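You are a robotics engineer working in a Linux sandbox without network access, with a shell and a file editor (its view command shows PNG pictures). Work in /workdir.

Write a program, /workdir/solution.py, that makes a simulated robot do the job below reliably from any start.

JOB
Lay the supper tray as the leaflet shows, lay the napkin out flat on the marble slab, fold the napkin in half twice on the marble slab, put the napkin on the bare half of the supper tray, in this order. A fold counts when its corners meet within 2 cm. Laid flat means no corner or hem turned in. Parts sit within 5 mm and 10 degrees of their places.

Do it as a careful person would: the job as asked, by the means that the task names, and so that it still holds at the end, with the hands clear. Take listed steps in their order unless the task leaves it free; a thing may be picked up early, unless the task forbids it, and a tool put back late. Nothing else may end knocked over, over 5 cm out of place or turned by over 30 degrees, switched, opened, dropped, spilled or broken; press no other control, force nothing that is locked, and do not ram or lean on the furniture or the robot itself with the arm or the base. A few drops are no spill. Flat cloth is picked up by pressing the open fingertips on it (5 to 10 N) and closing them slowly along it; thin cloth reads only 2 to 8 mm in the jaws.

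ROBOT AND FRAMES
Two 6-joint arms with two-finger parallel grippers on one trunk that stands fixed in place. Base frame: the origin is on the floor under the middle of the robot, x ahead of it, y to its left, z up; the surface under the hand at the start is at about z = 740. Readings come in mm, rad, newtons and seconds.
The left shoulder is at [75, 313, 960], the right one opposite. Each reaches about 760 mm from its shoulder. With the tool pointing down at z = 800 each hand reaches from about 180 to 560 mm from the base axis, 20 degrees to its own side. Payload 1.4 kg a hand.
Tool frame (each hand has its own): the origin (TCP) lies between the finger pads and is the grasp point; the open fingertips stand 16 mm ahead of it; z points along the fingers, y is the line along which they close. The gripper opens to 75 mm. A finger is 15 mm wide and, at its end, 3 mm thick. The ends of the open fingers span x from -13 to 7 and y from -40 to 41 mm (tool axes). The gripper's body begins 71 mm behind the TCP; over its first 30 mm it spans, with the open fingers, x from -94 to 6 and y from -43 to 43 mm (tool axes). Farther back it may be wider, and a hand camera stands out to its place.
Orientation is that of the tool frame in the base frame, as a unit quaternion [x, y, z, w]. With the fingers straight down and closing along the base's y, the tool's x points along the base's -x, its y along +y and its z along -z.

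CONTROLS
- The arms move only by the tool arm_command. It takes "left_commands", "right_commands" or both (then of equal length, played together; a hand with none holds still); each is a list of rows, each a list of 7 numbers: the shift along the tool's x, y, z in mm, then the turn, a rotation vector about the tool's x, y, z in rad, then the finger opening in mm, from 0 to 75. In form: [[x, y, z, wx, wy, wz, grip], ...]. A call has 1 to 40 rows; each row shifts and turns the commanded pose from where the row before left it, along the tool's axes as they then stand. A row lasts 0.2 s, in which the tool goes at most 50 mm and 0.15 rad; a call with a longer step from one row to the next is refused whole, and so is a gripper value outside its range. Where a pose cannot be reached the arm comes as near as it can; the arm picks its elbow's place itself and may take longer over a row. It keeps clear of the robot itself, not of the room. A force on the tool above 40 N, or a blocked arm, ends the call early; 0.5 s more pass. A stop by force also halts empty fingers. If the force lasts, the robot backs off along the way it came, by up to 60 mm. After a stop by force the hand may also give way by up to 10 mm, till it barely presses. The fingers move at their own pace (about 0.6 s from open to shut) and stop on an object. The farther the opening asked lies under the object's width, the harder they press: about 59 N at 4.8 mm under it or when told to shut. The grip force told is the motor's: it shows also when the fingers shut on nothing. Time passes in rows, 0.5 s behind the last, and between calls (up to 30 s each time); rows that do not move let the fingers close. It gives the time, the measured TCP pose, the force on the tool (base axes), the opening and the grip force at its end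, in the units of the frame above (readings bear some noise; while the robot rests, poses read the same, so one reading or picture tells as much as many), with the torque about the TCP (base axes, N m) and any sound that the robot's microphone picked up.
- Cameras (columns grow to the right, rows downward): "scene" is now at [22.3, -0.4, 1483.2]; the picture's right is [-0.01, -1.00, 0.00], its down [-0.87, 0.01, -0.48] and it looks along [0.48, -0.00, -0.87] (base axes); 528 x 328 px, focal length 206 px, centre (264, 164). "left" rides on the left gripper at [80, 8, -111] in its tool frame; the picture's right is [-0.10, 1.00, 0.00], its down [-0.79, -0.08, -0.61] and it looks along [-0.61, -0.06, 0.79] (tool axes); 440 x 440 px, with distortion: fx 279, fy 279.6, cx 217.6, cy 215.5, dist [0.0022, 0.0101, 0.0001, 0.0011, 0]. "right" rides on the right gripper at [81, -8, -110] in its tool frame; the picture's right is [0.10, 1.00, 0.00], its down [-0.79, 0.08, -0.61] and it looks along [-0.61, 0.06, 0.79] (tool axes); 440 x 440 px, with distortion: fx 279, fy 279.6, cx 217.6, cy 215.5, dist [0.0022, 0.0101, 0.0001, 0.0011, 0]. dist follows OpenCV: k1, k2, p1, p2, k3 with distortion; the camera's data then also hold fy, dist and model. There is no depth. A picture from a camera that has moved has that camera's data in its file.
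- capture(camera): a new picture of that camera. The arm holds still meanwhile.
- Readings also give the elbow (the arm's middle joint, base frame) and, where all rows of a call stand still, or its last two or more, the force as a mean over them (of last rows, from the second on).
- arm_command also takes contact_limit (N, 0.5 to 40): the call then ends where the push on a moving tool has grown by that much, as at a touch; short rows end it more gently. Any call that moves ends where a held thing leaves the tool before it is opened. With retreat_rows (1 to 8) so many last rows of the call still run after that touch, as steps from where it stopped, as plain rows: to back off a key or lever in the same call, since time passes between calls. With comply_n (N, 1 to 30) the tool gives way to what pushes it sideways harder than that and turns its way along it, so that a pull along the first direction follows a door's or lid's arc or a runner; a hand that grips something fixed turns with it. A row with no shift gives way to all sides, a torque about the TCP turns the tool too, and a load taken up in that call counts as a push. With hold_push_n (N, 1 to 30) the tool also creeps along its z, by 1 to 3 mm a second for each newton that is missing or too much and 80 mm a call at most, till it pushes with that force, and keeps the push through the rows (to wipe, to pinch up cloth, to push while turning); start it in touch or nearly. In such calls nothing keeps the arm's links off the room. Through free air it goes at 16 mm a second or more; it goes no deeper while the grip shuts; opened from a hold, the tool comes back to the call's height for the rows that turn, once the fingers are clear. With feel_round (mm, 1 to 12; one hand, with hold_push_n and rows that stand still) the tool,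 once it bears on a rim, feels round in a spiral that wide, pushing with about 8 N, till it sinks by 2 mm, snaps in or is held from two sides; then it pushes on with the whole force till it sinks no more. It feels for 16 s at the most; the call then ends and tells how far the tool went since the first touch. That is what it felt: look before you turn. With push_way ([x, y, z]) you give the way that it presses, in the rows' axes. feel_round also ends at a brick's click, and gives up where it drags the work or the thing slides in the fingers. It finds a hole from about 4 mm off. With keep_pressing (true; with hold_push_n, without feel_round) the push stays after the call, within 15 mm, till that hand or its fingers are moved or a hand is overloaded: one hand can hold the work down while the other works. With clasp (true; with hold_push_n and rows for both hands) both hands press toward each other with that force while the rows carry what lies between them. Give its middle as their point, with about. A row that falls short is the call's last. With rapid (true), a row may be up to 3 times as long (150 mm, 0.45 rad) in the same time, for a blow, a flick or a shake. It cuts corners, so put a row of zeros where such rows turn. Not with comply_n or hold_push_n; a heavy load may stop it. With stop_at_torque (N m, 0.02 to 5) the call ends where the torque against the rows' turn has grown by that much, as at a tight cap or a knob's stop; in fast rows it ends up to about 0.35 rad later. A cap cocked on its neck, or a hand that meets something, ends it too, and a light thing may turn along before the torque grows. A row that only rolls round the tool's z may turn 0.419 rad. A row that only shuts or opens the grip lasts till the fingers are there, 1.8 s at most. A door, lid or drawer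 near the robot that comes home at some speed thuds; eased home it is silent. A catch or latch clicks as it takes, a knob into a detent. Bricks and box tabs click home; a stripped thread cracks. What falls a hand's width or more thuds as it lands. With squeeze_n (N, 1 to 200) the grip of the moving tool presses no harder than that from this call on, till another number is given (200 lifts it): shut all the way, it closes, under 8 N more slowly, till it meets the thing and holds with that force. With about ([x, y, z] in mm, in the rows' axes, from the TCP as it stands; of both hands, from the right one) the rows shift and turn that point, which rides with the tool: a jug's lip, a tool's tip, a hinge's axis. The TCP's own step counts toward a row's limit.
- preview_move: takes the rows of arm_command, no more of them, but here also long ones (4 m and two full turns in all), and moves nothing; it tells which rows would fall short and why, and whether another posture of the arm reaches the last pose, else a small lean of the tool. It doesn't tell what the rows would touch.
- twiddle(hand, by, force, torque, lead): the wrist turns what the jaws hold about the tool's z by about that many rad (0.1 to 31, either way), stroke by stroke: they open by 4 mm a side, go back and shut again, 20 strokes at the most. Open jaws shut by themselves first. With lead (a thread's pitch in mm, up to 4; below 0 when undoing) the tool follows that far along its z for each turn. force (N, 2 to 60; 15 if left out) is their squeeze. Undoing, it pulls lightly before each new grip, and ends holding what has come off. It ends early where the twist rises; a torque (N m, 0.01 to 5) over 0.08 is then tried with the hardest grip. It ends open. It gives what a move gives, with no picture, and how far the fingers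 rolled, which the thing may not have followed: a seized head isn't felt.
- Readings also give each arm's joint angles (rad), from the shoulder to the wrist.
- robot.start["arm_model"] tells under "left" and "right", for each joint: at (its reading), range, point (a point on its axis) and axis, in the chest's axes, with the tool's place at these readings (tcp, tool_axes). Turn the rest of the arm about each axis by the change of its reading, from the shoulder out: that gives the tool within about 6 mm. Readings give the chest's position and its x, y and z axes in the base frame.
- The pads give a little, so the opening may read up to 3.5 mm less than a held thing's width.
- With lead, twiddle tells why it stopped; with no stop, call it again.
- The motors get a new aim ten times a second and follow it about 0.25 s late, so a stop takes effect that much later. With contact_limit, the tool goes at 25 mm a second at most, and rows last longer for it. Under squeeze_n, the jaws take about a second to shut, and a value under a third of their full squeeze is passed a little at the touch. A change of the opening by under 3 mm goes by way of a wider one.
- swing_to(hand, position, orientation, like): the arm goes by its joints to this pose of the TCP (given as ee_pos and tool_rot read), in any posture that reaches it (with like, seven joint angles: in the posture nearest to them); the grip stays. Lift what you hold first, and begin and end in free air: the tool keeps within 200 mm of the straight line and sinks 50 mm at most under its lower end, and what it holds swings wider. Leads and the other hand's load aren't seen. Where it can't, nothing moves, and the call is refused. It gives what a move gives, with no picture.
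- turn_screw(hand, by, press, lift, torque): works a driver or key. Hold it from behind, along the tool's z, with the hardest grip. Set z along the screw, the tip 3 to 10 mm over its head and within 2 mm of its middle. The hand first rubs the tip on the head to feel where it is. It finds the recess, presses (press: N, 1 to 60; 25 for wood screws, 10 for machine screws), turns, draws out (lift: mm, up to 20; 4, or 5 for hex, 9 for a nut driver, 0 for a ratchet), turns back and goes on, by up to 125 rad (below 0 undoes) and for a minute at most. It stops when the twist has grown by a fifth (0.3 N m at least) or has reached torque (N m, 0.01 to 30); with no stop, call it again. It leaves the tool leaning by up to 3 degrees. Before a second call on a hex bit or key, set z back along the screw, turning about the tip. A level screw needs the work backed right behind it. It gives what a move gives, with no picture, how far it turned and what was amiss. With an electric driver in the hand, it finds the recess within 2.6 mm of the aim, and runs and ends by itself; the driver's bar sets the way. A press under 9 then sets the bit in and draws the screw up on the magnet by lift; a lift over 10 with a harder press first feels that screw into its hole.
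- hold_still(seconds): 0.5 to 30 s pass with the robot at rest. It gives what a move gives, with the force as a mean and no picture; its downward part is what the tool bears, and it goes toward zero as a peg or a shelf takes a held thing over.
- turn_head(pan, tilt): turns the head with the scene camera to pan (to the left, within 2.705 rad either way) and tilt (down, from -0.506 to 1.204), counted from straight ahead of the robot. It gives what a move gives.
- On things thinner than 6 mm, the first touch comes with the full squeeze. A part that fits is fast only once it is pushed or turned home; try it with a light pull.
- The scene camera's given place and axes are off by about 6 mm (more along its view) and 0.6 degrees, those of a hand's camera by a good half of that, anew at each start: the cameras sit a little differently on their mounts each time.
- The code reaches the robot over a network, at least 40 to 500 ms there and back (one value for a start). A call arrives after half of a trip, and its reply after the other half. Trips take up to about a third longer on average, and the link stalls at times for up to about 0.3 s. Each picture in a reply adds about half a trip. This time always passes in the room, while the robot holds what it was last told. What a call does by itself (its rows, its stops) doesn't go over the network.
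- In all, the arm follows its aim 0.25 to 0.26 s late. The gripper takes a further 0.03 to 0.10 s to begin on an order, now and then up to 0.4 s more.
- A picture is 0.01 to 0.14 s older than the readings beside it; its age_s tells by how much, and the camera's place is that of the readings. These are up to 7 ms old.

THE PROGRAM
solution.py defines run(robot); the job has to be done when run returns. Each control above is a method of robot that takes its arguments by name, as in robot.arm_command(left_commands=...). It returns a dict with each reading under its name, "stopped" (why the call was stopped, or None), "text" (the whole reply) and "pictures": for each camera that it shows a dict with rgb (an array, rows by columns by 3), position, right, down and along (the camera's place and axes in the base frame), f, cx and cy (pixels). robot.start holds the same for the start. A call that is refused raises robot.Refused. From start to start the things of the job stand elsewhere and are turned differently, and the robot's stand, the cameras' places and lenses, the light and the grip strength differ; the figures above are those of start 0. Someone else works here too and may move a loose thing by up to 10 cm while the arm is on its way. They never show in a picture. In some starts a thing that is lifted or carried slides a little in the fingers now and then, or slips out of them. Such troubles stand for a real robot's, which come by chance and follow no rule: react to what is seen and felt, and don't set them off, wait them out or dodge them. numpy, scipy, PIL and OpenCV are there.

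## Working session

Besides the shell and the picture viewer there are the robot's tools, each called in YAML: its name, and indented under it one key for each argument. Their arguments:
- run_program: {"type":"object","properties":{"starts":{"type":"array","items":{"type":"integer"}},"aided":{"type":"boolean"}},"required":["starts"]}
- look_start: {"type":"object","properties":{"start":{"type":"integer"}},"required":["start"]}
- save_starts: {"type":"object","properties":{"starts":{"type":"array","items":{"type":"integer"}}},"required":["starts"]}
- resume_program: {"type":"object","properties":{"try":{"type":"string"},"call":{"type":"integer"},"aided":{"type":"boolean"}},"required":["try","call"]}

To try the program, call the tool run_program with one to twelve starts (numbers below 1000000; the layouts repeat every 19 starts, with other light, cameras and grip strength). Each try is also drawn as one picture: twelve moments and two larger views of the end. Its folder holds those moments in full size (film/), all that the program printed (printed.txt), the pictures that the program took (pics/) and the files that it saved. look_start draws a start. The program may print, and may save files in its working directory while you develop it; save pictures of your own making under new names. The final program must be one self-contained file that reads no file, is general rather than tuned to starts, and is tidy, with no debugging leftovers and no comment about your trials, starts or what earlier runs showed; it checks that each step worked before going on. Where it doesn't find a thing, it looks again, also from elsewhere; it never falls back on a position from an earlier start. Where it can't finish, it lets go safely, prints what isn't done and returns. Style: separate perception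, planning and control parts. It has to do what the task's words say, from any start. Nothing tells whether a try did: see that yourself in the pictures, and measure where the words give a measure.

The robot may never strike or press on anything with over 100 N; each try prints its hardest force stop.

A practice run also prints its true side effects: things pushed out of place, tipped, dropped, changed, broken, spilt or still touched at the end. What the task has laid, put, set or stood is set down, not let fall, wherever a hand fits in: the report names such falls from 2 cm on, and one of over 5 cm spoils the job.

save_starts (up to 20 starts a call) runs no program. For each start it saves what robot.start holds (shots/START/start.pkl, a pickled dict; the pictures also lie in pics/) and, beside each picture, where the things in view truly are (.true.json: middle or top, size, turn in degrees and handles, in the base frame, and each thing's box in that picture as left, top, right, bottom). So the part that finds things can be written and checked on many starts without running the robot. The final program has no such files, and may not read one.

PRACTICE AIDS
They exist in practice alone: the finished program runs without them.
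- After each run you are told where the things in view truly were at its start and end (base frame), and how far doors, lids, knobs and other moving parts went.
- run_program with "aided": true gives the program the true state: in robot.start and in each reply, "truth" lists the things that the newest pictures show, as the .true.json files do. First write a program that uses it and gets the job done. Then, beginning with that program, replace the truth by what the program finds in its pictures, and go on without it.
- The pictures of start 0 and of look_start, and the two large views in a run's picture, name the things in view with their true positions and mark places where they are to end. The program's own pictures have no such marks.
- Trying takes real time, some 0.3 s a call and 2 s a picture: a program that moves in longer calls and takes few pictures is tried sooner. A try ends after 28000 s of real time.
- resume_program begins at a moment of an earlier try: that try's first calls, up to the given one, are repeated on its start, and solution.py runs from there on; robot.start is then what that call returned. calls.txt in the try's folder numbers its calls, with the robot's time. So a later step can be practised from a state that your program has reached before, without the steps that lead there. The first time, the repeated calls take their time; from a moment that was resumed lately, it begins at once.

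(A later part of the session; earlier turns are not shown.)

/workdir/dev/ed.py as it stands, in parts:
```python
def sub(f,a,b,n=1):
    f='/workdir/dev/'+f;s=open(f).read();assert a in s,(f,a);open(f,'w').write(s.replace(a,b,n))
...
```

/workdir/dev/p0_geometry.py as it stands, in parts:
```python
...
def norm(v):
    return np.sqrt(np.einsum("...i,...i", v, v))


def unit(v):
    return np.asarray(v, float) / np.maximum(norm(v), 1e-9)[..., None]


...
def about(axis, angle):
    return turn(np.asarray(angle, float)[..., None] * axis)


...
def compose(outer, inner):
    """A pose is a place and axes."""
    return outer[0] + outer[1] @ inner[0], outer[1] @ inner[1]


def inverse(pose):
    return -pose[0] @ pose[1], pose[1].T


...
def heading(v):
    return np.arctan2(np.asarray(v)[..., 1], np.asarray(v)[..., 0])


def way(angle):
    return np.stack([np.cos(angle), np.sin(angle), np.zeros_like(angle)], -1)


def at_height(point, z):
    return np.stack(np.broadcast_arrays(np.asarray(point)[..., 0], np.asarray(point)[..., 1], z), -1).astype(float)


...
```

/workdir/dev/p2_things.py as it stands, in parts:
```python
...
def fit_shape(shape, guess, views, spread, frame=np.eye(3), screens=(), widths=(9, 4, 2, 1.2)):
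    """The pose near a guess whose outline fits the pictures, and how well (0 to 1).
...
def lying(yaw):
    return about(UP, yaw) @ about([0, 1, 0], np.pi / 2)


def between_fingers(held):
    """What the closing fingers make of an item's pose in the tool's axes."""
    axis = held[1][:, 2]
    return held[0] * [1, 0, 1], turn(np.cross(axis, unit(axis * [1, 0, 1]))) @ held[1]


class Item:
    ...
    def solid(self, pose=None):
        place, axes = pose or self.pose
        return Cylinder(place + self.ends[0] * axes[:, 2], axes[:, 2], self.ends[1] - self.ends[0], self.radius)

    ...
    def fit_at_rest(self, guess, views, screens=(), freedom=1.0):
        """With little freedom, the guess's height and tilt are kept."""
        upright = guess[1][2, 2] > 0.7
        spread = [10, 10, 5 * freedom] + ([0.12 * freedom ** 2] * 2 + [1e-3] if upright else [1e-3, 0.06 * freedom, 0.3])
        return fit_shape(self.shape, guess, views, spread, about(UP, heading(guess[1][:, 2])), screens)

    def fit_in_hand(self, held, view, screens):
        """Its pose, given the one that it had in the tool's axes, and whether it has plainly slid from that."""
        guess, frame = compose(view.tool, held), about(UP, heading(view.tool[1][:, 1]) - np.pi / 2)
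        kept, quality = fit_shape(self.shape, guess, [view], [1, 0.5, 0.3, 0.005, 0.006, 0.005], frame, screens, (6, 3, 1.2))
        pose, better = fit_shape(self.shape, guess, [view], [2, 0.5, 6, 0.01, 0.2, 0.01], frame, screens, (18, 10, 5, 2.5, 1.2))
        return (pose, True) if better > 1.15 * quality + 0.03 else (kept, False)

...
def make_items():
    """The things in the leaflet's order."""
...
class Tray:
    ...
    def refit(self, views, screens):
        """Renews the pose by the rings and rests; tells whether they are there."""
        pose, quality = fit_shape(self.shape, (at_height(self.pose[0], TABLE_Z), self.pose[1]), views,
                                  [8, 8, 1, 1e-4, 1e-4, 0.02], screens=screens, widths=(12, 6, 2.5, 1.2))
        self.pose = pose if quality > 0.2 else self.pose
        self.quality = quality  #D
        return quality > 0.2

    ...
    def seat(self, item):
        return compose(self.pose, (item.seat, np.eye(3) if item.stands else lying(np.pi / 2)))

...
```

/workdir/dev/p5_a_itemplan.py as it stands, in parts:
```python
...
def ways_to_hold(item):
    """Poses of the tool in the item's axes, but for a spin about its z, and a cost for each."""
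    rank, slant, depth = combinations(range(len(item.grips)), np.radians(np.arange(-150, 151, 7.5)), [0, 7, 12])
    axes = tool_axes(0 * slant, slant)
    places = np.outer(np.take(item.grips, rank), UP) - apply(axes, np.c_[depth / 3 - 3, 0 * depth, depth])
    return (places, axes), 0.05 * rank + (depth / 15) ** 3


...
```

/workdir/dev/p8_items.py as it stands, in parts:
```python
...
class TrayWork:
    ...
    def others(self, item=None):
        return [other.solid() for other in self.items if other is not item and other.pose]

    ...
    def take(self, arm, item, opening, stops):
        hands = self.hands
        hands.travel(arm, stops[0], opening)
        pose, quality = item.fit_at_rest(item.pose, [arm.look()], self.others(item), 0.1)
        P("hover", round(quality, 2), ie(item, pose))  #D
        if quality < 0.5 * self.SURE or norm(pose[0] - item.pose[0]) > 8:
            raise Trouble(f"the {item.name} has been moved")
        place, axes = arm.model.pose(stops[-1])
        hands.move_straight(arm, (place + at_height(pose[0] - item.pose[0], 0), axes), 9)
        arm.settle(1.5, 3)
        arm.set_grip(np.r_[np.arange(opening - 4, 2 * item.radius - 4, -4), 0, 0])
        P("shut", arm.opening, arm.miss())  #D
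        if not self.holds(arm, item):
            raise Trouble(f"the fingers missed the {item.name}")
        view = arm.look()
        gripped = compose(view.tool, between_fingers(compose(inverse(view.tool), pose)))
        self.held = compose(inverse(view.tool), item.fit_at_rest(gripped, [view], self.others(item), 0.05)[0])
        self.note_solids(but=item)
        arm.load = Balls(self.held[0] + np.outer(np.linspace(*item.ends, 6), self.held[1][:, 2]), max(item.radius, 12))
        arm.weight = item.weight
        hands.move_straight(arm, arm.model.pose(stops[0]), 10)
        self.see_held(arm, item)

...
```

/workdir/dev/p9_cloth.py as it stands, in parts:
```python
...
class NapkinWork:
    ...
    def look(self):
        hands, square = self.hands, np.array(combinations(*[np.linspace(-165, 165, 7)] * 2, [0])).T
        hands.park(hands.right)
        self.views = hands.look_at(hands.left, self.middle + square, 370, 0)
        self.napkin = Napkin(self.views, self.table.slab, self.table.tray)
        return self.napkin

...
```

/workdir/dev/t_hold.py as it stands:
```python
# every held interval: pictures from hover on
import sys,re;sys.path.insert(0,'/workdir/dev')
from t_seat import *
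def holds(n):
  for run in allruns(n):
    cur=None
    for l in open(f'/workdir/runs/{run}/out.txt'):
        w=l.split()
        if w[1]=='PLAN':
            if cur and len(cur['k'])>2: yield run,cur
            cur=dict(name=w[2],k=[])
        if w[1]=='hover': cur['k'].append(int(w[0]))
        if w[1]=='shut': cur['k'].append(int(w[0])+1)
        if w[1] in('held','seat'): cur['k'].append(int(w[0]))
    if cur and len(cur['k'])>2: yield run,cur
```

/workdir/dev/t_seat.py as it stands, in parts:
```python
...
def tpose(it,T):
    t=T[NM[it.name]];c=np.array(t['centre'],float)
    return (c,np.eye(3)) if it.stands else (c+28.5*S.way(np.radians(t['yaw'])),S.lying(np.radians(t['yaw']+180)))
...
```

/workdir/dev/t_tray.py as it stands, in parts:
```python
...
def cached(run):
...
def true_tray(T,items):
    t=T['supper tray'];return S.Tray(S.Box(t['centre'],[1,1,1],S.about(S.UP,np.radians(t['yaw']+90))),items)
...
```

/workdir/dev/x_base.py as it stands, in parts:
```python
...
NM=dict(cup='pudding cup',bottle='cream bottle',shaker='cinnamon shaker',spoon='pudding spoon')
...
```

```bash
cd /workdir && cat > tmp/t2.py <<'E'
import sys;sys.path.insert(0,'/workdir/dev')
from t_hold import *
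C={};R={}
for run,h in holds('032'):
    if len(h['k'])<7: continue
    if run not in C: C={run:cached(run)}
    get,K=C[run];items=S.make_items();it=[i for i in items if i.name==h['name']][0]
    V=[get(k) for k in h['k'][:6]];T=V[0].truth;t=T[NM[it.name]];c=np.array(t['centre'],float)
    if not it.stands: g=[tpose(it,T)]
    elif t['tilt']<5: g=[(c,np.eye(3))]
    elif t['tilt']<45: g=[(c,S.about(S.way(a),np.radians(t['tilt']))) for a in np.arange(12)*np.pi/6]
    else: g=[(c,S.lying(S.heading(V[1].tool[1][:,1])+a)) for a in (np.pi/2,-np.pi/2)]
    def oth(T,e): return [i.solid((tpose(i,T)[0]+e,tpose(i,T)[1])) for i in items if i is not it and NM[i.name] in T]
    pose,q=max([it.fit_at_rest(p,V[:1],oth(T,0),.1) for p in g],key=lambda r:r[1]);e=S.at_height(pose[0]-g[0][0],0)
    v=V[1];gr=S.compose(v.tool,S.between_fingers(S.compose(S.inverse(v.tool),pose)));fr=S.about(S.UP,S.heading(v.tool[1][:,1])-np.pi/2)
    var={'none':gr,'old':it.fit_at_rest(gr,[v],oth(T,e),.05)[0]}
    for nm,sp in (('1',[1,1,.3]),('2',[2,2,.3]),('.5',[.5,1,.2])):
        var[nm]=S.fit_shape(it.shape,gr,[v],sp+[1e-3,1e-3,.1 if pose[1][2,2]<.7 else 1e-3],fr,oth(T,e))[0]
    w=V[5];tr=true_tray(w.truth,items);true=tpose(it,w.truth)[0]-tr.seat(it)[0];tr.pose=(tr.pose[0]+e,tr.pose[1])
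    o=f"{run[9:]:2} {it.name:6} t{t['tilt']:2} view {np.degrees(np.arccos(abs(S.unit(v.place-pose[0])@pose[1][:,2]))):2.0f} el {np.degrees(np.arcsin(S.unit(v.place-pose[0])[2])):2.0f}"
    for nm,p in var.items():
        held=S.compose(S.inverse(v.tool),p);f2=S.about(S.UP,S.heading(w.tool[1][:,1])-np.pi/2)
        kept,q=S.fit_shape(it.shape,S.compose(w.tool,held),[w],[1,.5,.3,.005,.006,.005],f2,oth(w.truth,e),(6,3,1.2))
        tr.refit([w],oth(w.truth,e)+[it.solid(kept)])
        err=(kept[0]-tr.seat(it)[0]-true)@f2;R.setdefault(nm,[]).append(err);o+=f' | {nm} '+' '.join(f'{x:4.1f}' for x in err)
    print(o,round(q,2))
for k in R: print(k,np.median(R[k],0),np.std(R[k],0),np.mean(S.norm(np.array(R[k])[:,:2])<2.2))
E
OMP_NUM_THREADS=1 timeout 550 python3 tmp/t2.py
```

```text
0  cup    t 0 view 63 el 27 | none -1.6 -0.6  0.2 | old -1.8 -0.0  0.3 | 1 -1.0 -0.4 -0.0 | 2 -1.2 -0.3  0.1 | .5 -1.3 -0.3  0.1 0.5
0  bottle t 0 view 73 el 17 | none -1.9 -0.2  1.1 | old -2.0 -0.2  1.1 | 1 -1.9 -0.2  1.1 | 2 -2.0 -0.2  1.1 | .5 -1.9 -0.2  1.0 0.17
0  shaker t 0 view 34 el 56 | none -0.4 -0.1  1.4 | old -0.1  4.3  1.4 | 1 -0.0  0.1  1.4 | 2 -0.2  0.1  1.4 | .5 -0.1  0.1  1.4 0.2
0  spoon  t 0 view 49 el 48 | none -0.6 -1.2  2.3 | old -0.9 -1.2  2.3 | 1 -0.8 -1.2  2.2 | 2 -0.9 -1.2  2.3 | .5 -0.7 -1.2  2.3 0.36
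1  cup    t17 view 70 el 37 | none -0.6 -0.0 -0.5 | old -0.9 -0.4 -0.7 | 1 -0.3 -0.2 -0.8 | 2 -0.8 -0.4 -0.7 | .5 -0.3 -0.0 -0.7 0.44
1  bottle t 0 view 54 el 36 | none -1.8 -0.6  1.9 | old -3.3 -0.4  1.9 | 1 -2.3 -0.5  1.7 | 2 -2.9 -0.4  1.8 | .5 -1.8 -0.5  1.9 0.2
1  shaker t 0 view 44 el 46 | none -1.4 -0.6  1.6 | old -2.8  1.2  1.6 | 1 -0.7 -0.3  1.6 | 2 -2.4  0.1  1.5 | .5 -0.9 -0.3  1.6 0.22
1  spoon  t 0 view 62 el 62 | none  0.3  0.4  0.3 | old  2.0  0.3  0.3 | 1  1.7  0.3  0.3 | 2  1.9  0.3  0.3 | .5  0.5  0.3  0.3 0.33
11 cup    t 0 view 72 el 18 | none -3.4 -0.6  2.4 | old -16.8 -4.9  2.6 | 1 -3.3 -0.6  2.4 | 2 -7.8 -2.8  1.4 | .5 -3.4 -0.6  2.3 0.22
11 cup    t 0 view 49 el 41 | none -1.6 -1.2  0.7 | old -1.7 -1.3  0.7 | 1 -1.6 -1.3  0.7 | 2 -1.6 -1.3  0.7 | .5 -1.6 -1.3  0.7 0.5
11 bottle t 0 view 51 el 39 | none -1.2 -0.3  1.9 | old -2.7 -0.3  1.9 | 1 -1.6 -0.3  1.7 | 2 -2.2 -0.3  1.8 | .5 -1.4 -0.4  1.9 0.22
11 shaker t89 view  4 el  3 | none  0.4  0.7 -0.5 | old  2.9  3.8 -2.1 | 1  2.1  1.2 -0.5 | 2  2.3  1.9 -0.6 | .5  2.1  1.2 -0.4 0.1
11 spoon  t 0 view 66 el 66 | none  0.4  0.2  0.5 | old  0.7  0.3  0.5 | 1  0.6  0.5  0.5 | 2  0.7  0.4  0.5 | .5  0.4  0.2  0.5 0.39
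13 cup    t 0 view 56 el 34 | none -1.6 -0.4  0.3 | old -1.6 -0.3  0.3 | 1 -1.4 -0.3  0.2 | 2 -1.5 -0.3  0.2 | .5 -1.5 -0.3  0.2 0.49
13 bottle t 0 view 65 el 25 | none -1.3 -0.3  0.9 | old -2.1 -0.1  0.9 | 1 -1.3 -0.2  0.7 | 2 -1.9 -0.1  0.8 | .5 -1.3 -0.2  0.9 0.2
13 shaker t 0 view 35 el 55 | none -1.0  0.5  1.5 | old -1.0  0.6  1.4 | 1 -1.0  0.6  1.4 | 2 -1.0  0.6  1.4 | .5 -1.0  0.6  1.4 0.29
13 spoon  t 3 view 61 el 61 | none -0.0 -1.2  2.6 | old  2.0 -1.1  2.4 | 1  0.1 -1.0  2.6 | 2  2.0 -1.2  2.5 | .5  0.1 -1.0  2.6 0.38
15 cup    t17 view 51 el 55 | none -0.2 -0.3  0.6 | old -0.0 -0.4  0.3 | 1  0.1 -0.4  0.2 | 2  0.0 -0.4  0.2 | .5  0.0 -0.3  0.3 0.48
15 bottle t90 view 86 el 85 | none -1.0 -0.8 -0.5 | old -1.5 -0.8 -0.1 | 1 -1.4 -0.8 -0.1 | 2 -1.5 -0.8 -0.1 | .5 -1.3 -0.8 -0.2 0.3
15 shaker t 0 view 34 el 56 | none -0.2 -0.4  0.2 | old -0.7 -0.2  0.1 | 1 -0.5 -0.2  0.1 | 2 -0.7 -0.1  0.1 | .5 -0.4 -0.2  0.1 0.26
15 spoon  t 3 view 61 el 61 | none  0.1 -0.7  3.9 | old  0.4 -0.9  3.8 | 1  0.2 -0.7  3.8 | 2  0.3 -0.8  3.7 | .5  0.2 -0.7  3.8 0.37
16 cup    t 0 view 48 el 42 | none -2.5 -1.6  2.1 | old -2.5 -1.5  2.0 | 1 -2.4 -1.5  1.9 | 2 -2.4 -1.5  1.9 | .5 -2.4 -1.5  1.9 0.5
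16 bottle t 0 view 81 el  9 | none  0.2 -0.4  1.5 | old -3.2 -0.2  1.5 | 1  0.2 -0.5  1.6 | 2  0.0 -0.5  1.6 | .5  0.3 -0.5  1.5 0.13
16 shaker t 0 view 43 el 47 | none -0.7 -0.8  1.7 | old -2.9  0.3  1.7 | 1 -2.4 -0.7  1.5 | 2 -2.7 -0.0  1.6 | .5 -0.5 -0.7  1.7 0.24
16 spoon  t 0 view 48 el 48 | none -0.4 -0.2  1.4 | old -0.4 -0.8  1.4 | 1 -0.3 -0.2  1.5 | 2 -0.3 -0.3  1.5 | .5 -0.4 -0.4  1.5 0.4
16 spoon  t 4 view 60 el 60 | none  0.1 -0.4  3.6 | old -0.1 -1.7  3.7 | 1  0.2 -0.3  3.6 | 2 -0.1 -1.6  3.7 | .5  0.2 -0.0  3.5 0.31
2  cup    t90 view 82 el 82 | none -1.2 -0.6  0.0 | old -0.7 -0.6 -0.6 | 1 -0.7 -0.6 -0.6 | 2 -0.7 -0.6 -0.6 | .5 -0.8 -0.6 -0.5 0.39
2  bottle t 0 view 52 el 38 | none -0.7 -0.2 -0.5 | old -0.7 -0.2 -0.5 | 1 -0.7 -0.2 -0.5 | 2 -0.7 -0.2 -0.5 | .5 -0.7 -0.2 -0.5 0.22
2  shaker t 0 view 56 el 34 | none  0.4  0.9 -1.8 | old  1.2  0.7 -2.0 | 1  0.8  0.9 -1.9 | 2  1.2  0.8 -2.0 | .5  0.5  1.1 -1.8 0.26
2  spoon  t 3 view 59 el 58 | none  2.5 -0.2  4.4 | old  1.9  0.2  4.4 | 1  2.2  0.3  4.4 | 2  2.0  0.2  4.4 | .5  2.4  0.3  4.3 0.35
3  cup    t 0 view 63 el 27 | none -1.3 -0.5  0.4 | old -1.4 -0.2  0.4 | 1 -1.2 -0.3  0.3 | 2 -1.3 -0.3  0.4 | .5 -1.2 -0.3  0.4 0.52
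3  bottle t 0 view 56 el 34 | none -1.0 -0.7  0.6 | old -1.2 -0.6  0.6 | 1 -1.0 -0.6  0.4 | 2 -1.1 -0.6  0.5 | .5 -1.0 -0.6  0.5 0.27
3  shaker t89 view 90 el 87 | none  0.6 -0.1 -0.3 | old  0.6 -0.1 -0.6 | 1  0.6 -0.1 -0.6 | 2  0.6 -0.1 -0.6 | .5  0.6 -0.1 -0.5 0.36
3  spoon  t 5 view 34 el 34 | none  5.9 -0.7  2.8 | old  3.7 -0.4  3.3 | 1  5.1 -0.5  2.7 | 2  4.6 -0.5  2.9 | .5  5.3 -0.6  2.7 0.3
8  cup    t 0 view 61 el 29 | none -2.0 -0.4 -0.1 | old -1.6 -0.3 -0.3 | 1 -1.4 -0.3 -0.3 | 2 -1.4 -0.3 -0.3 | .5 -1.7 -0.3 -0.2 0.44
8  cup    t 0 view 34 el 56 | none -1.4 -1.0  0.3 | old -1.5 -0.9  0.3 | 1 -1.4 -1.0  0.2 | 2 -1.5 -0.9  0.3 | .5 -1.3 -1.2  0.2 0.52
8  bottle t 0 view 37 el 53 | none -1.8  0.4  1.7 | old -1.7  0.4  1.6 | 1 -1.7  0.4  1.6 | 2 -1.7  0.4  1.6 | .5 -1.7  0.4  1.7 0.33
8  shaker t 0 view 35 el 55 | none -1.1 -0.2  0.8 | old -1.8  1.1  0.8 | 1 -1.2  0.3  0.8 | 2 -1.7  0.9  0.8 | .5 -1.2  0.2  0.8 0.22
8  spoon  t 0 view 64 el 64 | none  0.7 -0.2  0.8 | old  2.6 -0.2  0.8 | 1  2.5 -0.3  0.8 | 2  2.6 -0.3  0.8 | .5  2.2 -0.3  0.8 0.34
9  cup    t 0 view 65 el 25 | none -1.0 -1.2  0.0 | old -1.1 -0.9 -0.1 | 1 -0.8 -1.0 -0.2 | 2 -0.9 -0.9 -0.1 | .5 -0.9 -0.9 -0.1 0.54
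9  bottle t90 view 85 el 84 | none -1.7 -0.9  0.8 | old -1.0 -1.0  0.2 | 1 -1.0 -0.9  0.2 | 2 -1.0 -0.9  0.2 | .5 -1.1 -0.9  0.3 0.25
9  shaker t89 view 10 el  9 | none  1.3 -0.2  0.6 | old  3.6 -4.2  9.7 | 1  1.3 -0.5  0.6 | 2  1.3 -0.5  0.6 | .5  1.2 -0.5  0.6 0.25
9  shaker t89 view 89 el 87 | none  2.2  0.0 -2.7 | old  2.9  0.1 -0.4 | 1  3.1  0.0 -0.5 | 2  3.2  0.1 -0.5 | .5  3.8  0.0 -3.7 0.14
9  spoon  t 3 view 44 el 43 | none  1.5 -0.8  4.0 | old  1.9 -1.8  4.1 | 1  1.7 -0.5  4.0 | 2  1.9 -1.7  4.0 | .5  1.5 -0.5  4.0 0.32
none [-0.69 -0.39  0.8 ] [1.52 0.51 1.42] 0.9090909090909091
old [-0.96 -0.27  0.81] [3.06 1.46 1.94] 0.6590909090909091
1 [-0.74 -0.34  0.69] [1.62 0.54 1.36] 0.8181818181818182
2 [-0.83 -0.3   0.72] [2.01 0.77 1.36] 0.7272727272727273
.5 [-0.69 -0.3   0.73] [1.6  0.55 1.5 ] 0.8636363636363636
```

```bash
cd /workdir && cat > tmp/t3.py <<'E'
import sys;sys.path.insert(0,'/workdir/dev')
from t_hold import *
C={};N=0
for run,h in holds('032'):
    if run not in C: C={run:cached(run)}
    get,K=C[run];items=S.make_items();it=[i for i in items if i.name==h['name']][0]
    ks=[k for k in h['k'][:7] if k in K];V=[get(k) for k in ks];T=V[0].truth;t=T[NM[it.name]];c=np.array(t['centre'],float)
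    if not it.stands: g=[tpose(it,T)];g=[(g[0][0]+[0,0,0 if c[2]>760 else 753-c[2]],g[0][1])]
    elif t['tilt']<5: g=[(c,np.eye(3))]
    elif t['tilt']<45: g=[(c,S.about(S.way(a),np.radians(t['tilt']))) for a in np.arange(12)*np.pi/6]
    else: g=[(c,S.lying(S.heading(V[1].tool[1][:,1])+a)) for a in (np.pi/2,-np.pi/2)]
    def oth(T,e): return [i.solid((tpose(i,T)[0]+e,tpose(i,T)[1])) for i in items if i is not it and NM[i.name] in T]
    pose,q=max([it.fit_at_rest(p,V[:1],oth(T,0),.1) for p in g],key=lambda r:r[1]);e=S.at_height(pose[0]-g[0][0],0)
    held=S.between_fingers(S.compose(S.inverse(V[1].tool),pose))
    for k,w in zip(ks[1:],V[1:]):
        N+=1;guess=S.compose(w.tool,held);f2=S.about(S.UP,S.heading(w.tool[1][:,1])-np.pi/2)
        kept,q=S.fit_shape(it.shape,guess,[w],[1,.5,.3,.005,.006,.005],f2,oth(w.truth,e),(6,3,1.2))
        p,b=S.fit_shape(it.shape,guess,[w],[2,.5,6,.01,.2,.01],f2,oth(w.truth,e),(18,10,5,2.5,1.2))
        if k==ks[1]: q0=q,b
        if b>1.15*q+.03: print(run[9:],k,'g' if k==ks[1] else ' ',it.name,f'{q0[0]:.2f} {q0[1]:.2f} | {q:.2f} {b:.2f}',((p[0]-guess[0])@f2).round(1),round(np.degrees(np.arccos(min(1,p[1][:,2]@guess[1][:,2])))),f"view {np.degrees(np.arccos(abs(S.unit(w.place-guess[0])@guess[1][:,2]))):2.0f}")
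print(N)
E
OMP_NUM_THREADS=1 timeout 550 python3 tmp/t3.py
```

```text
0 83 g bottle 0.16 0.27 | 0.16 0.27 [ 1.1 -0.  -2.6] 3 view 73
0 85   bottle 0.16 0.27 | 0.22 0.35 [ 3.5 -0.2 -2.5] 2 view 73
0 88   bottle 0.16 0.27 | 0.22 0.32 [ 3.8 -0.4 -2.4] 2 view 73
0 90   bottle 0.16 0.27 | 0.17 0.28 [ 1.7 -0.1 -2.6] 3 view 73
0 92   bottle 0.16 0.27 | 0.17 0.27 [ 2.1 -0.2 -2.1] 0 view 73
0 99   bottle 0.16 0.27 | 0.14 0.25 [ 1.5  0.  -2.7] 3 view 73
0 117 g shaker 0.24 0.36 | 0.24 0.36 [ 1.7  0.1 -3.3] 1 view 43
0 119   shaker 0.24 0.36 | 0.23 0.36 [ 1.9  0.  -3.4] 1 view 43
0 121   shaker 0.24 0.36 | 0.22 0.32 [ 1.2 -0.  -2.6] 1 view 43
0 123   shaker 0.24 0.36 | 0.24 0.34 [ 1.3  0.  -2.8] 1 view 43
0 139 g shaker 0.13 0.20 | 0.13 0.20 [ 0.8 -0.   3.4] 5 view 34
0 143   shaker 0.13 0.20 | 0.20 0.29 [ 1.5  0.1 -3.4] 1 view 34
0 145   shaker 0.13 0.20 | 0.23 0.30 [ 1.5  0.1 -3.4] 1 view 34
0 147   shaker 0.13 0.20 | 0.21 0.29 [ 1.4  0.2 -3.3] 1 view 34
1 91   bottle 0.29 0.35 | 0.22 0.29 [ 0.3 -0.  -1.8] 0 view 52
1 93   bottle 0.29 0.35 | 0.14 0.20 [ 0.3 -0.  -1.9] 0 view 52
1 111   bottle 0.14 0.19 | 0.20 0.28 [ 1.3  0.2 -2.2] 0 view 54
1 113   bottle 0.14 0.19 | 0.20 0.30 [ 1.4  0.1 -2.3] 0 view 54
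1 115   bottle 0.14 0.19 | 0.18 0.26 [ 1.3  0.2 -2.2] 0 view 54
1 117   bottle 0.14 0.19 | 0.20 0.27 [ 1.3  0.2 -2.2] 0 view 54
1 141 g shaker 0.10 0.20 | 0.10 0.20 [ 0.9  0.  -3.6] 1 view 44
1 143   shaker 0.10 0.20 | 0.17 0.28 [ 1.1 -0.1 -3.6] 1 view 44
1 145   shaker 0.10 0.20 | 0.18 0.30 [ 0.7 -0.1 -3.3] 1 view 44
1 147   shaker 0.10 0.20 | 0.20 0.34 [ 0.7 -0.  -3.3] 1 view 44
1 164   shaker 0.15 0.19 | 0.10 0.18 [ 2.   0.2 -3.3] 1 view 44
1 166   shaker 0.15 0.19 | 0.21 0.33 [ 2.2  0.3 -3.7] 1 view 44
1 168   shaker 0.15 0.19 | 0.22 0.34 [ 2.1  0.1 -3.6] 1 view 44
1 170   shaker 0.15 0.19 | 0.23 0.34 [ 2.1  0.1 -3.6] 1 view 44
1 172   shaker 0.15 0.19 | 0.21 0.31 [ 2.  -0.1 -3.5] 1 view 44
11 55 g cup 0.07 0.38 | 0.07 0.38 [ 0.2 -0.  -0.2] 7 view 72
11 57   cup 0.07 0.38 | 0.20 0.41 [-2.7  0.3 -0.1] 6 view 72
11 59   cup 0.07 0.38 | 0.24 0.54 [-0.  -0.  -2.7] 0 view 72
11 61   cup 0.07 0.38 | 0.22 0.43 [-2.   0.  -0.1] 7 view 72
11 63   cup 0.07 0.38 | 0.22 0.41 [-0.8  0.1 -0.1] 7 view 72
11 70   cup 0.07 0.38 | 0.14 0.39 [ 0.6  0.3 -0.3] 7 view 72
11 205 g bottle 0.14 0.22 | 0.14 0.22 [ 0.7 -0.1 -2.6] 1 view 51
11 207   bottle 0.14 0.22 | 0.23 0.33 [ 0.5 -0.1 -2.4] 0 view 51
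11 209   bottle 0.14 0.22 | 0.23 0.35 [ 0.5 -0.1 -2.4] 0 view 51
11 211   bottle 0.14 0.22 | 0.20 0.33 [ 0.4 -0.1 -2.4] 0 view 51
11 213   bottle 0.14 0.22 | 0.20 0.32 [ 0.3 -0.1 -2.4] 0 view 51
11 254 g shaker 0.02 0.07 | 0.02 0.07 [ 0.   0.1 -4.9] 2 view  4
11 256   shaker 0.02 0.07 | 0.01 0.08 [-0.3  0.2 -4.8] 5 view  4
11 350   spoon 0.38 0.42 | 0.32 0.43 [ 0.6  0.  -6.4] 10 view 42
11 352   spoon 0.38 0.42 | 0.29 0.42 [ 1.1 -0.1 -5.7] 10 view 42
11 354   spoon 0.38 0.42 | 0.29 0.41 [ 0.4  0.1 -4.9] 10 view 42
13 137 g shaker 0.25 0.33 | 0.25 0.33 [ 2.1  0.1 -2.6] 1 view 36
13 139   shaker 0.25 0.33 | 0.18 0.30 [ 2.3  0.2 -3.9] 1 view 36
13 142   shaker 0.25 0.33 | 0.24 0.34 [ 2.3 -0.  -4.3] 1 view 36
13 144   shaker 0.25 0.33 | 0.24 0.32 [ 0.6  0.  -3.4] 2 view 36
13 162   shaker 0.26 0.30 | 0.17 0.23 [ 1.4  0.3 -2.6] 1 view 35
13 164   shaker 0.26 0.30 | 0.29 0.38 [ 1.8  0.3 -3.1] 1 view 35
13 166   shaker 0.26 0.30 | 0.29 0.37 [ 1.5  0.1 -2.7] 1 view 35
13 168   shaker 0.26 0.30 | 0.28 0.38 [ 1.4  0.2 -2.5] 1 view 35
15 222   spoon 0.27 0.31 | 0.31 0.39 [-2.2  0.1  0.6] 6 view 61
16 113 g bottle 0.16 0.28 | 0.16 0.28 [ 0.7 -0.1 -2.6] 2 view 81
16 115   bottle 0.16 0.28 | 0.21 0.33 [ 0.6 -0.3 -2.6] 1 view 81
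16 117   bottle 0.16 0.28 | 0.17 0.32 [ 0.7 -0.3 -2.8] 0 view 81
16 119   bottle 0.16 0.28 | 0.15 0.30 [ 0.8 -0.2 -2.8] 2 view 81
16 121   bottle 0.16 0.28 | 0.13 0.28 [ 0.3 -0.2 -2.8] 1 view 81
16 128   bottle 0.16 0.28 | 0.12 0.28 [ 0.7 -0.2 -2.8] 1 view 81
16 157 g shaker 0.13 0.19 | 0.13 0.19 [ 2.   0.  -2.6] 1 view 44
16 159   shaker 0.13 0.19 | 0.21 0.29 [ 2.  -0.1 -2.7] 1 view 44
16 161   shaker 0.13 0.19 | 0.22 0.30 [ 1.6 -0.1 -2.3] 2 view 44
16 163   shaker 0.13 0.19 | 0.28 0.36 [ 1.6 -0.  -2.2] 1 view 44
16 177 g shaker 0.16 0.25 | 0.16 0.25 [ 1.4  0.2 -2.7] 1 view 43
16 179   shaker 0.16 0.25 | 0.13 0.18 [ 1.6  0.3 -3. ] 1 view 43
16 181   shaker 0.16 0.25 | 0.23 0.36 [ 1.9  0.2 -3.3] 1 view 43
16 183   shaker 0.16 0.25 | 0.23 0.34 [ 1.8  0.2 -3.4] 1 view 43
16 185   shaker 0.16 0.25 | 0.24 0.35 [ 1.6  0.3 -3.2] 1 view 43
16 189   shaker 0.16 0.25 | 0.20 0.30 [ 2.1  0.3 -3.4] 2 view 43
16 346   spoon 0.29 0.31 | 0.27 0.35 [-1.8  0.5 -5.7] 0 view 60
16 357   spoon 0.29 0.31 | 0.28 0.36 [-0.5  0.1  0.6] 6 view 60
2 78   cup 0.43 0.52 | 0.41 0.51 [-1.8 -0.5  0.2] 3 view 82
2 82   cup 0.43 0.52 | 0.35 0.45 [-1.1 -0.3  0.3] 3 view 82
2 87   cup 0.43 0.52 | 0.26 0.44 [2.3 0.3 0.4] 3 view 82
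2 154   shaker 0.32 0.35 | 0.11 0.18 [0.4 0.  0.9] 8 view 55
8 234 g shaker 0.26 0.35 | 0.26 0.35 [ 2.1  0.1 -2.6] 1 view 43
8 236   shaker 0.26 0.35 | 0.23 0.34 [ 2.3  0.  -2.7] 1 view 43
8 238   shaker 0.26 0.35 | 0.24 0.31 [ 1.8  0.  -2.2] 1 view 43
8 240   shaker 0.26 0.35 | 0.23 0.31 [ 1.7 -0.  -2. ] 1 view 43
8 257   shaker 0.17 0.20 | 0.19 0.27 [ 1.5 -0.  -3.5] 1 view 35
8 259   shaker 0.17 0.20 | 0.22 0.30 [ 1.6  0.  -3.5] 1 view 35
8 261   shaker 0.17 0.20 | 0.21 0.29 [ 1.3  0.1 -3.4] 1 view 35
9 114   bottle 0.46 0.48 | 0.20 0.27 [ 0.4  0.1 -1.1] 3 view 85
9 121   bottle 0.46 0.48 | 0.16 0.22 [-2.7 -0.1 -3.4] 2 view 85
9 140 g shaker 0.23 0.31 | 0.23 0.31 [ 0.7 -0.1 -2.5] 2 view 46
9 142   shaker 0.23 0.31 | 0.21 0.30 [ 0.4 -0.  -2.4] 2 view 46
9 191 g shaker 0.10 0.15 | 0.10 0.15 [-1.2 -0.   0.8] 6 view 82
9 195   shaker 0.10 0.15 | 0.12 0.24 [ 0.3 -0.   0.6] 15 view 82
9 197   shaker 0.10 0.15 | 0.09 0.18 [-0.4  0.  -1.5] 14 view 82
9 220   shaker 0.31 0.31 | 0.13 0.33 [1.3 0.3 2.7] 4 view 89
9 222   shaker 0.31 0.31 | 0.14 0.36 [0.9 0.5 2.8] 3 view 89
9 224   shaker 0.31 0.31 | 0.14 0.31 [0.6 0.5 2.5] 1 view 89
9 273   spoon 0.31 0.34 | 0.28 0.37 [-1.8  0.2 -2.4] 7 view 44
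384
```

```bash
cd /workdir && python3 - <<'E'
import sys;sys.path.insert(0,'dev')
from ed import *
import inspect,ed;print(inspect.getsource(ed))
sub('p8_items.py','''        view = arm.look()
        gripped = compose(view.tool, between_fingers(compose(inverse(view.tool), pose)))
        self.held = compose(inverse(view.tool), item.fit_at_rest(gripped, [view], self.others(item), 0.05)[0])
''','''        self.held = between_fingers(compose(inverse(arm.pose()), pose))
''')
sub('p2_things.py','better > 1.15 * quality + 0.03','better > max(1.15 * quality + 0.03, 0.2)')
sub('p5_a_itemplan.py','''    return (places, axes), 0.05 * rank + (depth / 15) ** 3
''','''    end_on = np.abs(np.cos(slant + 0.6)) > 0.93     # the hand's camera would hardly see how it sits
    return (places, axes), 0.05 * rank + (depth / 15) ** 3 + 0.8 * end_on
''')
E
cat dev/p5_clothplan.py dev/p9_cloth.py dev/x_cloth.py
```

```text
def sub(f,a,b,n=1):
    f='/workdir/dev/'+f;s=open(f).read();assert a in s,(f,a);open(f,'w').write(s.replace(a,b,n))
def cut(f,a,b,new):
    f='/workdir/dev/'+f;s=open(f).read();i=s.index(a);j=s.index(b,i) if b else len(s);open(f,'w').write(s[:i]+new+s[j:])



# ======================================================================================
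# Planning: hands on the cloth
# ======================================================================================

PINCH_OPENING = 40.0


def pinch_track(opening=PINCH_OPENING, slide=13.0, dip=0.5):
    """A track has rows of: the hand's way ahead, its rise, the lean that lowers the hind finger, and the opening."""
    return np.array([[0, 0, dip / opening, opening], [slide, 0, dip / opening, 0]])


STROKE = np.array([[0, 0, 0.05, 0], [9, 0, 0.05, 10], [45, 0, 0.05, 70]])
SCOOP = np.array([[0, 0, 0.03, 0], [11, 0, 0.03, 17], [21, 6, 0.3, 38], [31, 6, 0.22, 55], [41, 1, 0.04, 73]])


def touch_options(model, point, ahead, later, track, solids, weight):
    """Costs and motor angles (hovering, just above, along the track) of the ways to touch at a point, best first.

    The fingers are to move along ahead. later is a place where they must be able to move along another heading,
    and that heading."""
    pleat = heading(ahead) + np.pi / 2
    yaw, tilt = combinations(pleat + np.radians(np.arange(-180, 180, 7.5)), np.radians(np.arange(-20, 50, 5.0)))
    stops = np.vstack([track[0], track[0], track, track[-1]])
    stops[[0, 1, -1], 1] += 14
    axes = about(way(pleat + wrap(yaw - pleat, np.pi))[:, None], -stops[:, 2]) @ tool_axes(yaw, tilt)[:, None]
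    places = point + stops[:, :2] @ [ahead, UP] - axes @ TIPS
    places[:, 0] -= 52 * axes[:, 0, :, 2]
    q, good = model.solve(places, axes)
    cost = np.abs(tilt) + tilt ** 2 + 0.15 * q[:, 1, 5] ** 2 + weight * np.abs(wrap(yaw - pleat, np.pi))
    if later is not None:
        roll = wrap(yaw + later[1] - heading(ahead) - model.kin.bearing(later[0]))
        cost = cost + 4 * np.maximum(np.abs(roll) - 1.85, 0)
    q, cost = q[good.all(1), :-1], cost[good.all(1)]
    room = np.min([arm_clearance(model, q[:, k], opening, solids) for k, opening in enumerate(stops[:-1, 3])], 0)
    order = np.argsort(np.where(room > 3, cost, np.inf))[:(room > 3).sum()]
    return cost[order], q[order]


def best_together(models, options):
    """The cheapest of each arm's options such that the arms stay well apart; None if there is none."""
    if not all(len(cost) for cost, _ in options):
        return None
    if len(models) == 1:
        return [options[0][1][0]]
    coarse = np.r_[0, 1, 28:30, 30:39:2, 39:42, 44:55]
    (first, radii), (second, _) = [model.balls(q[:150], PINCH_OPENING, False) for model, (_, q) in zip(models, options)]
    first, second, radii = first[..., coarse, :], second[..., coarse, :], radii[coarse]
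    costs = options[0][0][:150, None] + options[1][0][:150]
    order, best, choice = np.argsort(costs, axis=None), np.inf, None
    for start in range(0, len(order), 300):
        a, b = np.unravel_index(order[start:start + 300], costs.shape)
        if costs[a[0], b[0]] >= best:
            break
        spare = gap_between(first[a], radii, second[b], radii).min(1) - ARM_GAP
        total = costs[a, b] + np.where(spare > 6, np.maximum(30 - spare, 0) / 60, np.inf)
        if total.min() < best:
            best, choice = total.min(), [options[0][1][a[total.argmin()]], options[1][1][b[total.argmin()]]]
    return choice


def plan_touches(models, wishes, track, solids, weight=3.0):
    """Each arm's motor angles, and the openings, for wishes of a point, a way ahead and a later need."""
    found = best_together(models, [touch_options(model, *wish, track, solids, weight) for model, wish in zip(models, wishes)])
    if not found:
        raise Trouble("the napkin can't be reached there")
    return found, track[:, 3]


def plan_carry(models, starts, stations, solids, step):
    """Paths that take the fingertips through stations (a point and wanted axes for each hand), leaning as needed."""
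    twist, lean, aside = combinations(np.radians([-90, -60, -40, -25, -12, 0, 12, 25, 40, 60, 90]),
                                      np.radians(np.arange(-36, 79, 6)), np.radians([-30, -15, 0, 15, 30]))
    paths = [[q] for q in starts]
    for station in stations:
        options = []
        for model, path, (point, wanted) in zip(models, paths, station):
            place, before = model.pose(path[-1])
            bearing = model.kin.bearing(point)
            axes = about(way(bearing), aside) @ about(way(bearing - np.pi / 2), lean) @ about(UP, twist) @ wanted
            spin = turn_vector(before.T @ axes)
            share = np.array([[1 / 3], [2 / 3], [1.0]])
            axes = before @ turn(spin[:, None] * share)
            tips = place + before @ TIPS
            q, good = model.solve(tips + (point - tips) * share - axes @ TIPS, axes)
            cost = 1.3 * np.abs(twist) + 0.6 * np.hypot(lean, aside) + 0.3 * norm(spin) + 2 * np.maximum(0.75 - q[:, -1, 2], 0)
            q, cost = q[good.all(1)], cost[good.all(1)]
            cost = cost + np.where(arm_clearance(model, q, PINCH_OPENING, solids).min(1) > 4, 0, np.inf)
            order = np.argsort(cost)[:np.isfinite(cost).sum()]
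            options.append((cost[order], q[order]))
        found = best_together(models, options)
        if not found:
            raise Trouble(f"the napkin can't be carried to {np.round(station[0][0])}" + str([len(c) for c, _ in options]))
        ends = [q[-1] for q in found]
        lines = [np.array([path[-1], *straight_path(model, path[-1], [model.pose(end)], step)])
                 for model, path, end in zip(models, paths, ends)]
        for path, line in zip(paths, lines):
            path += list(resample(line, np.arange(len(line)), max(map(len, lines)))[1:])
    return [path[1:] for path in paths]


# ======================================================================================
# The job: the napkin
# ======================================================================================

STUB = 30.0             # this much of a pinched hem stands between the fingers
TAUT = 9.0              # each hand is told to go this much farther than a held hem lets it


class NapkinWork:
    """Corners are counted anticlockwise from the near right one."""

    def __init__(self, hands, table):
        self.hands, self.table = hands, table
        left = min(table.slab[1] + 15, table.free_until - 168, 285)
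        self.middle = at_height([max(402, table.slab[0] - 42), max(left, table.slab[1] - 45)], TABLE_Z)

    def look(self):
        hands, square = self.hands, np.array(combinations(*[np.linspace(-165, 165, 7)] * 2, [0])).T
        hands.park(hands.right)
        self.views = hands.look_at(hands.left, self.middle + square, 370, 0)
        self.napkin = Napkin(self.views, self.table.slab, self.table.tray)
        return self.napkin

    def plan_hems(self, takes, laters, track=pinch_track()):
        """Pinches for the left hand or for both. A take is a corner, its neighbour, and the distance from the corner."""
        hems = [self.napkin.hem_point(*take) for take in takes]
        wishes = [(point + (track[0, 3] / 2 - 12) * inward, inward, later) for (point, inward), later in zip(hems, laters)]
        return self.hands.plan_touches(self.hands.both[:len(takes)], wishes, track)

    def put_down(self):
        """After a mishap: a hand that still holds cloth lays it down, and both hands rise."""
        hands = self.hands
        for arm in sorted(hands.both, key=Arm.holds):
            if arm.holds():
                outward = unit(at_height(arm.tips(), TABLE_Z) - self.middle)
                if arm.tips()[2] > TABLE_Z + 60:
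                    outward = unit([-1, 0.7 if arm is hands.left else -0.7, 0])
                    hands.park(hands.other(arm))
                    hands.carry([arm], [[(self.middle + d * outward + z * UP, arm.axes())]
                                        for d, z in ((-60, 240), (130, 12))], 20)
                hands.let_go([arm], outward)
            elif arm.tips()[2] < TABLE_Z + 70:
                hands.glide([arm], [60 * UP], 15, PINCH_OPENING)

    def draw_out(self):
        """Pulls the crumpled napkin by its far left part, so that two corners lie apart and within reach."""
        hands, arms, napkin = self.hands, [self.hands.left], self.napkin
        inward = unit(napkin.middle - napkin.corners[2])
        point = napkin.corners[2] + 30 * inward
        hands.pinch(arms, hands.plan_touches(arms, [(point, inward, None)], pinch_track(50, 1, 0), 1))
        pull = self.middle + [70, 125, 0] - point
        hands.glide(arms, [0.1 * pull + 20 * UP, 0.95 * pull + 20 * UP, pull], 15)
        hands.glide(arms, [30 * UP, 80 * UP], 10, [15, 30, 45])

    def plan_spread(self, first, second, insets):
        chord = wrap(heading(self.napkin.corners[first] - self.napkin.corners[second]) - np.pi / 2)
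        takes = [(first, second, insets[0]), (second, first, insets[1])]
        inwards = np.array([heading(self.napkin.hem_point(*take)[1]) for take in takes])
        turns = -chord - wrap(inwards - chord, np.pi)
        laters = [(self.middle + [-120, y, 0], angle) for y, angle in zip((110, -110), inwards + turns)]
        return self.plan_hems(takes, laters), turns, NAPKIN_SIDE - sum(insets)

    def spread(self):
        """Lifts the napkin by two corners, lets it hang with a taut hem and lays it down toward the robot."""
        hands, arms, middle = self.hands, self.hands.both, self.middle
        plan, turns, width = self.choose_spread()
        starts, held = hands.pinch(arms, plan)
        between, centre = starts[0] - starts[1], starts.mean(0)
        chord, half = wrap(heading(between) - np.pi / 2), norm(between) / 2 + 4

        def station(point, share=1.0):
            across = half * way((1 - share) * chord + np.pi / 2)
            return [(point + side * across, about(UP, share * turned) @ axes) for side, turned, axes in zip((1, -1), turns, held)]

        above, hang = at_height(centre + 70 * unit(self.napkin.middle - centre), 880), middle + [80, 0, 300]
        hands.carry(arms, [station(above, 0), station(at_height((above + middle) / 2, 980), 0.4),
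                           station(middle + [20, 0, 290], 0.8), station(hang)], 25)
        while (arms[1].miss() - arms[0].miss())[1] / 2 < TAUT - 2 and half < width / 2 + TAUT:
            half = min(half + 8, width / 2 + TAUT)
            hands.carry(arms, [station(hang)], 6)
        path = [(168, 295), (166, 266), (105, 242), (22, 158), (-58, 78), (-122, 10)]
        hands.carry(arms, [station(middle + [x, 0, z]) for x, z in path], 15)
        hands.let_go(arms, way(np.pi), length=37)

    def turn_hem_out(self):
        """Both hands scoop the near hem outward, where it has fallen back over the cloth."""
        hems = [self.napkin.hem_point(*take) for take in ((3, 0, 40), (0, 3, 40))]
        depths = np.clip((NAPKIN_SIDE - self.napkin.sides()[[2, 0]]) / 2 + 24, 36, 50)
        self.hands.smooth(self.hands.both, [(point + depth * inward, -inward) for (point, inward), depth in zip(hems, depths)], SCOOP)

    def stroke(self, point, outward):
        """Strokes with the nearer hand, or with the other if that one can't."""
        for arm in sorted(self.hands.both, key=lambda arm: norm(point - arm.model.kin.base)):
            try:
                return self.hands.smooth([arm], [(point, outward)])
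            except Trouble as trouble:
                P("TROUBLE stroke", trouble)
                self.put_down()

    def iron_corner(self, corner, depth=48):
        frame = self.napkin.frame()
        outward = unit(unit(frame[corner] - frame[corner - 1]) + unit(frame[corner] - frame[(corner + 1) % 4]))
        self.stroke(frame[corner] - depth * outward, outward)

    def lay_flat(self):
        steps = []
        while not self.look().is_flat():
            if len(steps) == 9:
                raise Trouble("the napkin doesn't lie flat")
            right, far, left, near = self.napkin.sides() / NAPKIN_SIDE
            if not steps or self.napkin.area < 0.3 * NAPKIN_SIDE ** 2:
                steps.append(self.draw_out)
            elif min(far, near) > 0.92 and 0.76 < min(right, left) < 0.92 and steps[-2:] != [self.turn_hem_out] * 2:
                steps.append(self.turn_hem_out)
            else:
                steps.append(self.spread)
            self.attempt(steps[-1])
        for corner in np.flatnonzero(self.napkin.dents()[0] > 7):
            self.iron_corner(corner)

    def attempt(self, step):
        try:
            step()
            return True
        except Trouble as trouble:
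            P("TROUBLE", trouble)
            self.put_down()
            return False

    def choose_spread(self):
        napkin = self.napkin
        crumpled = napkin.area < 0.6 * NAPKIN_SIDE ** 2
        for first, second in [(3, 0), (1, 0), (0, 1)] if crumpled else [(1, 0), (0, 1), (3, 0)]:
            try:
                return self.plan_spread(first, second, (32 if crumpled else 12, 12))
            except Trouble:
                continue
        raise Trouble("no two corners are within reach")

    def fold(self, arms, takes, height, dip, beyond, aside=0.0, lean=0.0):
        """Takes an edge over to the opposite one, and follows that one if it slides meanwhile."""
        hands, frame = self.hands, self.napkin.frame()
        a, b, _ = takes[0]
        edge, target = frame[[a, b]], frame[[(2 * a - b) % 4, (a + 2) % 4]]
        ahead, across = unit(target.sum(0) - edge.sum(0)), unit(edge[0] - edge[1])
        starts, held = hands.pinch(arms, self.plan_hems(takes, [(end, heading(ahead)) for end in target], pinch_track(dip=dip)))
        held = [about(UP, wrap(heading(ahead) - heading(axes[:, 1]), np.pi)) @ axes for axes in held]
        sides = np.linspace(1, -1, len(arms))[:, None] * (len(arms) - 1)

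        def go(ends, forward, *path, step=10):
            hands.carry(arms, [[(end + d * forward + z * UP, about(np.cross(UP, forward), share * lean) @ axes)
                                for end, axes in zip(ends, held)] for d, z, share in path], step)

        def watch(*motion):
            tips, views = np.array([arm.tips() + arm.miss() for arm in arms]), [arm.look() for arm in arms]
            return views, self.napkin.motion(views, tips[(tips @ ahead).argmax()], ahead, *motion)

        def landing(spin, shift):
            first, second = (target - np.outer(stubs, ahead)) @ spin.T + shift
            return (first + second) / 2 + (sides * half + aside) * unit(first - second), spin @ ahead

        go(starts + TAUT * sides * across, ahead, (0, 25, 0), (30, 62, 0), (80, 85, 0))
        views, motion = watch(np.eye(3), np.zeros(3))
        if len(arms) == 1 and self.napkin.still_lies(views[0], a):
            go(starts, ahead, (30, 50, 0), (0, height + 1, 0))
            hands.let_go(arms, -ahead, height)
            raise Trouble("a layer of the napkin stayed behind")
        stubs = np.clip(STUB - 6 - 0.7 * (target @ motion[0].T + motion[1] - target) @ ahead, STUB - 2, STUB + 12)
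        half = norm(arms[0].tips() + arms[0].miss() - arms[-1].tips() - arms[-1].miss()) / 2 + 2
        free = NAPKIN_SIDE / 2 - STUB
        go(*landing(*motion), (4 - free, free - 6, 0.1), (-0.55 * free, 0.78 * free, 0.4), (-0.27 * free, 0.43 * free, 0.8))
        ends, forward = landing(*watch(*motion)[1])
        go(ends, forward, (-16, height + 12, 1), (-10, height + 2, 1), step=6)
        hands.let_go(arms, forward, height, 44, 10 + beyond)

    def move_to_tray(self, opening, diagonal):
        hands, arms, frame = self.hands, [self.hands.left], self.napkin.frame()
        point, inward = self.napkin.hem_point(0, 1, norm(frame[1] - frame[0]) / 2)
        ahead, reach = way(-np.pi / 2), NAPKIN_SIDE / 4
        if diagonal:
            point, inward, ahead, reach = frame[0], unit(frame[2] - frame[0]), way(-0.75 * np.pi), 1.41 * reach
        wish = point + (opening / 2 - 11) * inward, inward, (self.table.bare, heading(-ahead))
        (start,), (held,) = hands.pinch(arms, hands.plan_touches(arms, [wish], pinch_track(opening, opening / 2, 2)), 10)
        held = about(UP, wrap(heading(-ahead) - heading(inward))) @ held
        goal = at_height(self.table.bare + (reach - opening + 28) * ahead, TABLE_Z)
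        hands.solids.pop("tray")
        path = [start + [0, -20, 40], goal - 55 * ahead + [0, 140, 46], goal - 55 * ahead + 46 * UP, goal + 20 * UP]
        hands.carry(arms, [[(point, held)] for point in path], 12)
        hands.let_go(arms, ahead, 22, 27)

class Tb: pass
def run(robot):
    n=ticket();H=begin(robot);T=Tb();tray=np.array(truth()['supper tray']['centre']);T.slab=at_height(tray+[15,330,0],740);T.bare=tray+[-64,0,0];P('variant',n)
    H.solids=dict(tray=Box(tray,[170,115,12]),cup=Cylinder(at_height(tray+[132,68,0],748),UP,55,28),bottle=Cylinder(at_height(tray+[132,0,0],748),UP,80,19),leaflet=Box(T.slab+[310,0,130],[5,330,150],about([0,1,0],.47)))
    T.free_until=truth()['serving board']['centre'][1]-92
    T.tray=H.solids['tray'];W=NapkinWork(H,T)
    W.lay_flat();W.look();P('STAGE flat')
    W.attempt(lambda:W.fold(H.both,[(3,0,20),(0,3,20)],9,.5,(2,11)[n%2]));W.look();P('STAGE fold1')
    p,i=W.napkin.hem_point(1,2,144);W.stroke(p+52*i+UP,-i)
    for _ in range(3):
        w=W.look().sides()[0];share=(.5,.41)[n//6]
        if W.attempt(lambda:W.fold([H.left],[(1,0,w*share)],11,(1.8,3)[n//2%2],(6,15)[n//3%2],6+(.5-share)*w,.4)): break
    W.look();P('STAGE fold2')
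    for d in (80,25):
        p,i=W.napkin.hem_point(2,3,d);o=unit(-i+(d<50)*.6*np.cross(UP,i));W.stroke(p-52*o/(o@-i)+3*UP,o)
    W.look();P('STAGE ironed')
    W.attempt(lambda:W.move_to_tray(*((50,0),(75,0),(50,1),(70,1))[n%4]))
    W.middle=at_height(T.bare,748);W.table.slab=W.middle;W.look();P('STAGE tray')
    for d in (70,115):
        p,i=W.napkin.hem_point(0,1,d);W.stroke(p+9*i+12*UP,i)
    p,i=W.napkin.hem_point(2,3,30);W.stroke(p+62*i+12*UP,-i)
    W.look();P('STAGE end');quiet(H)
```

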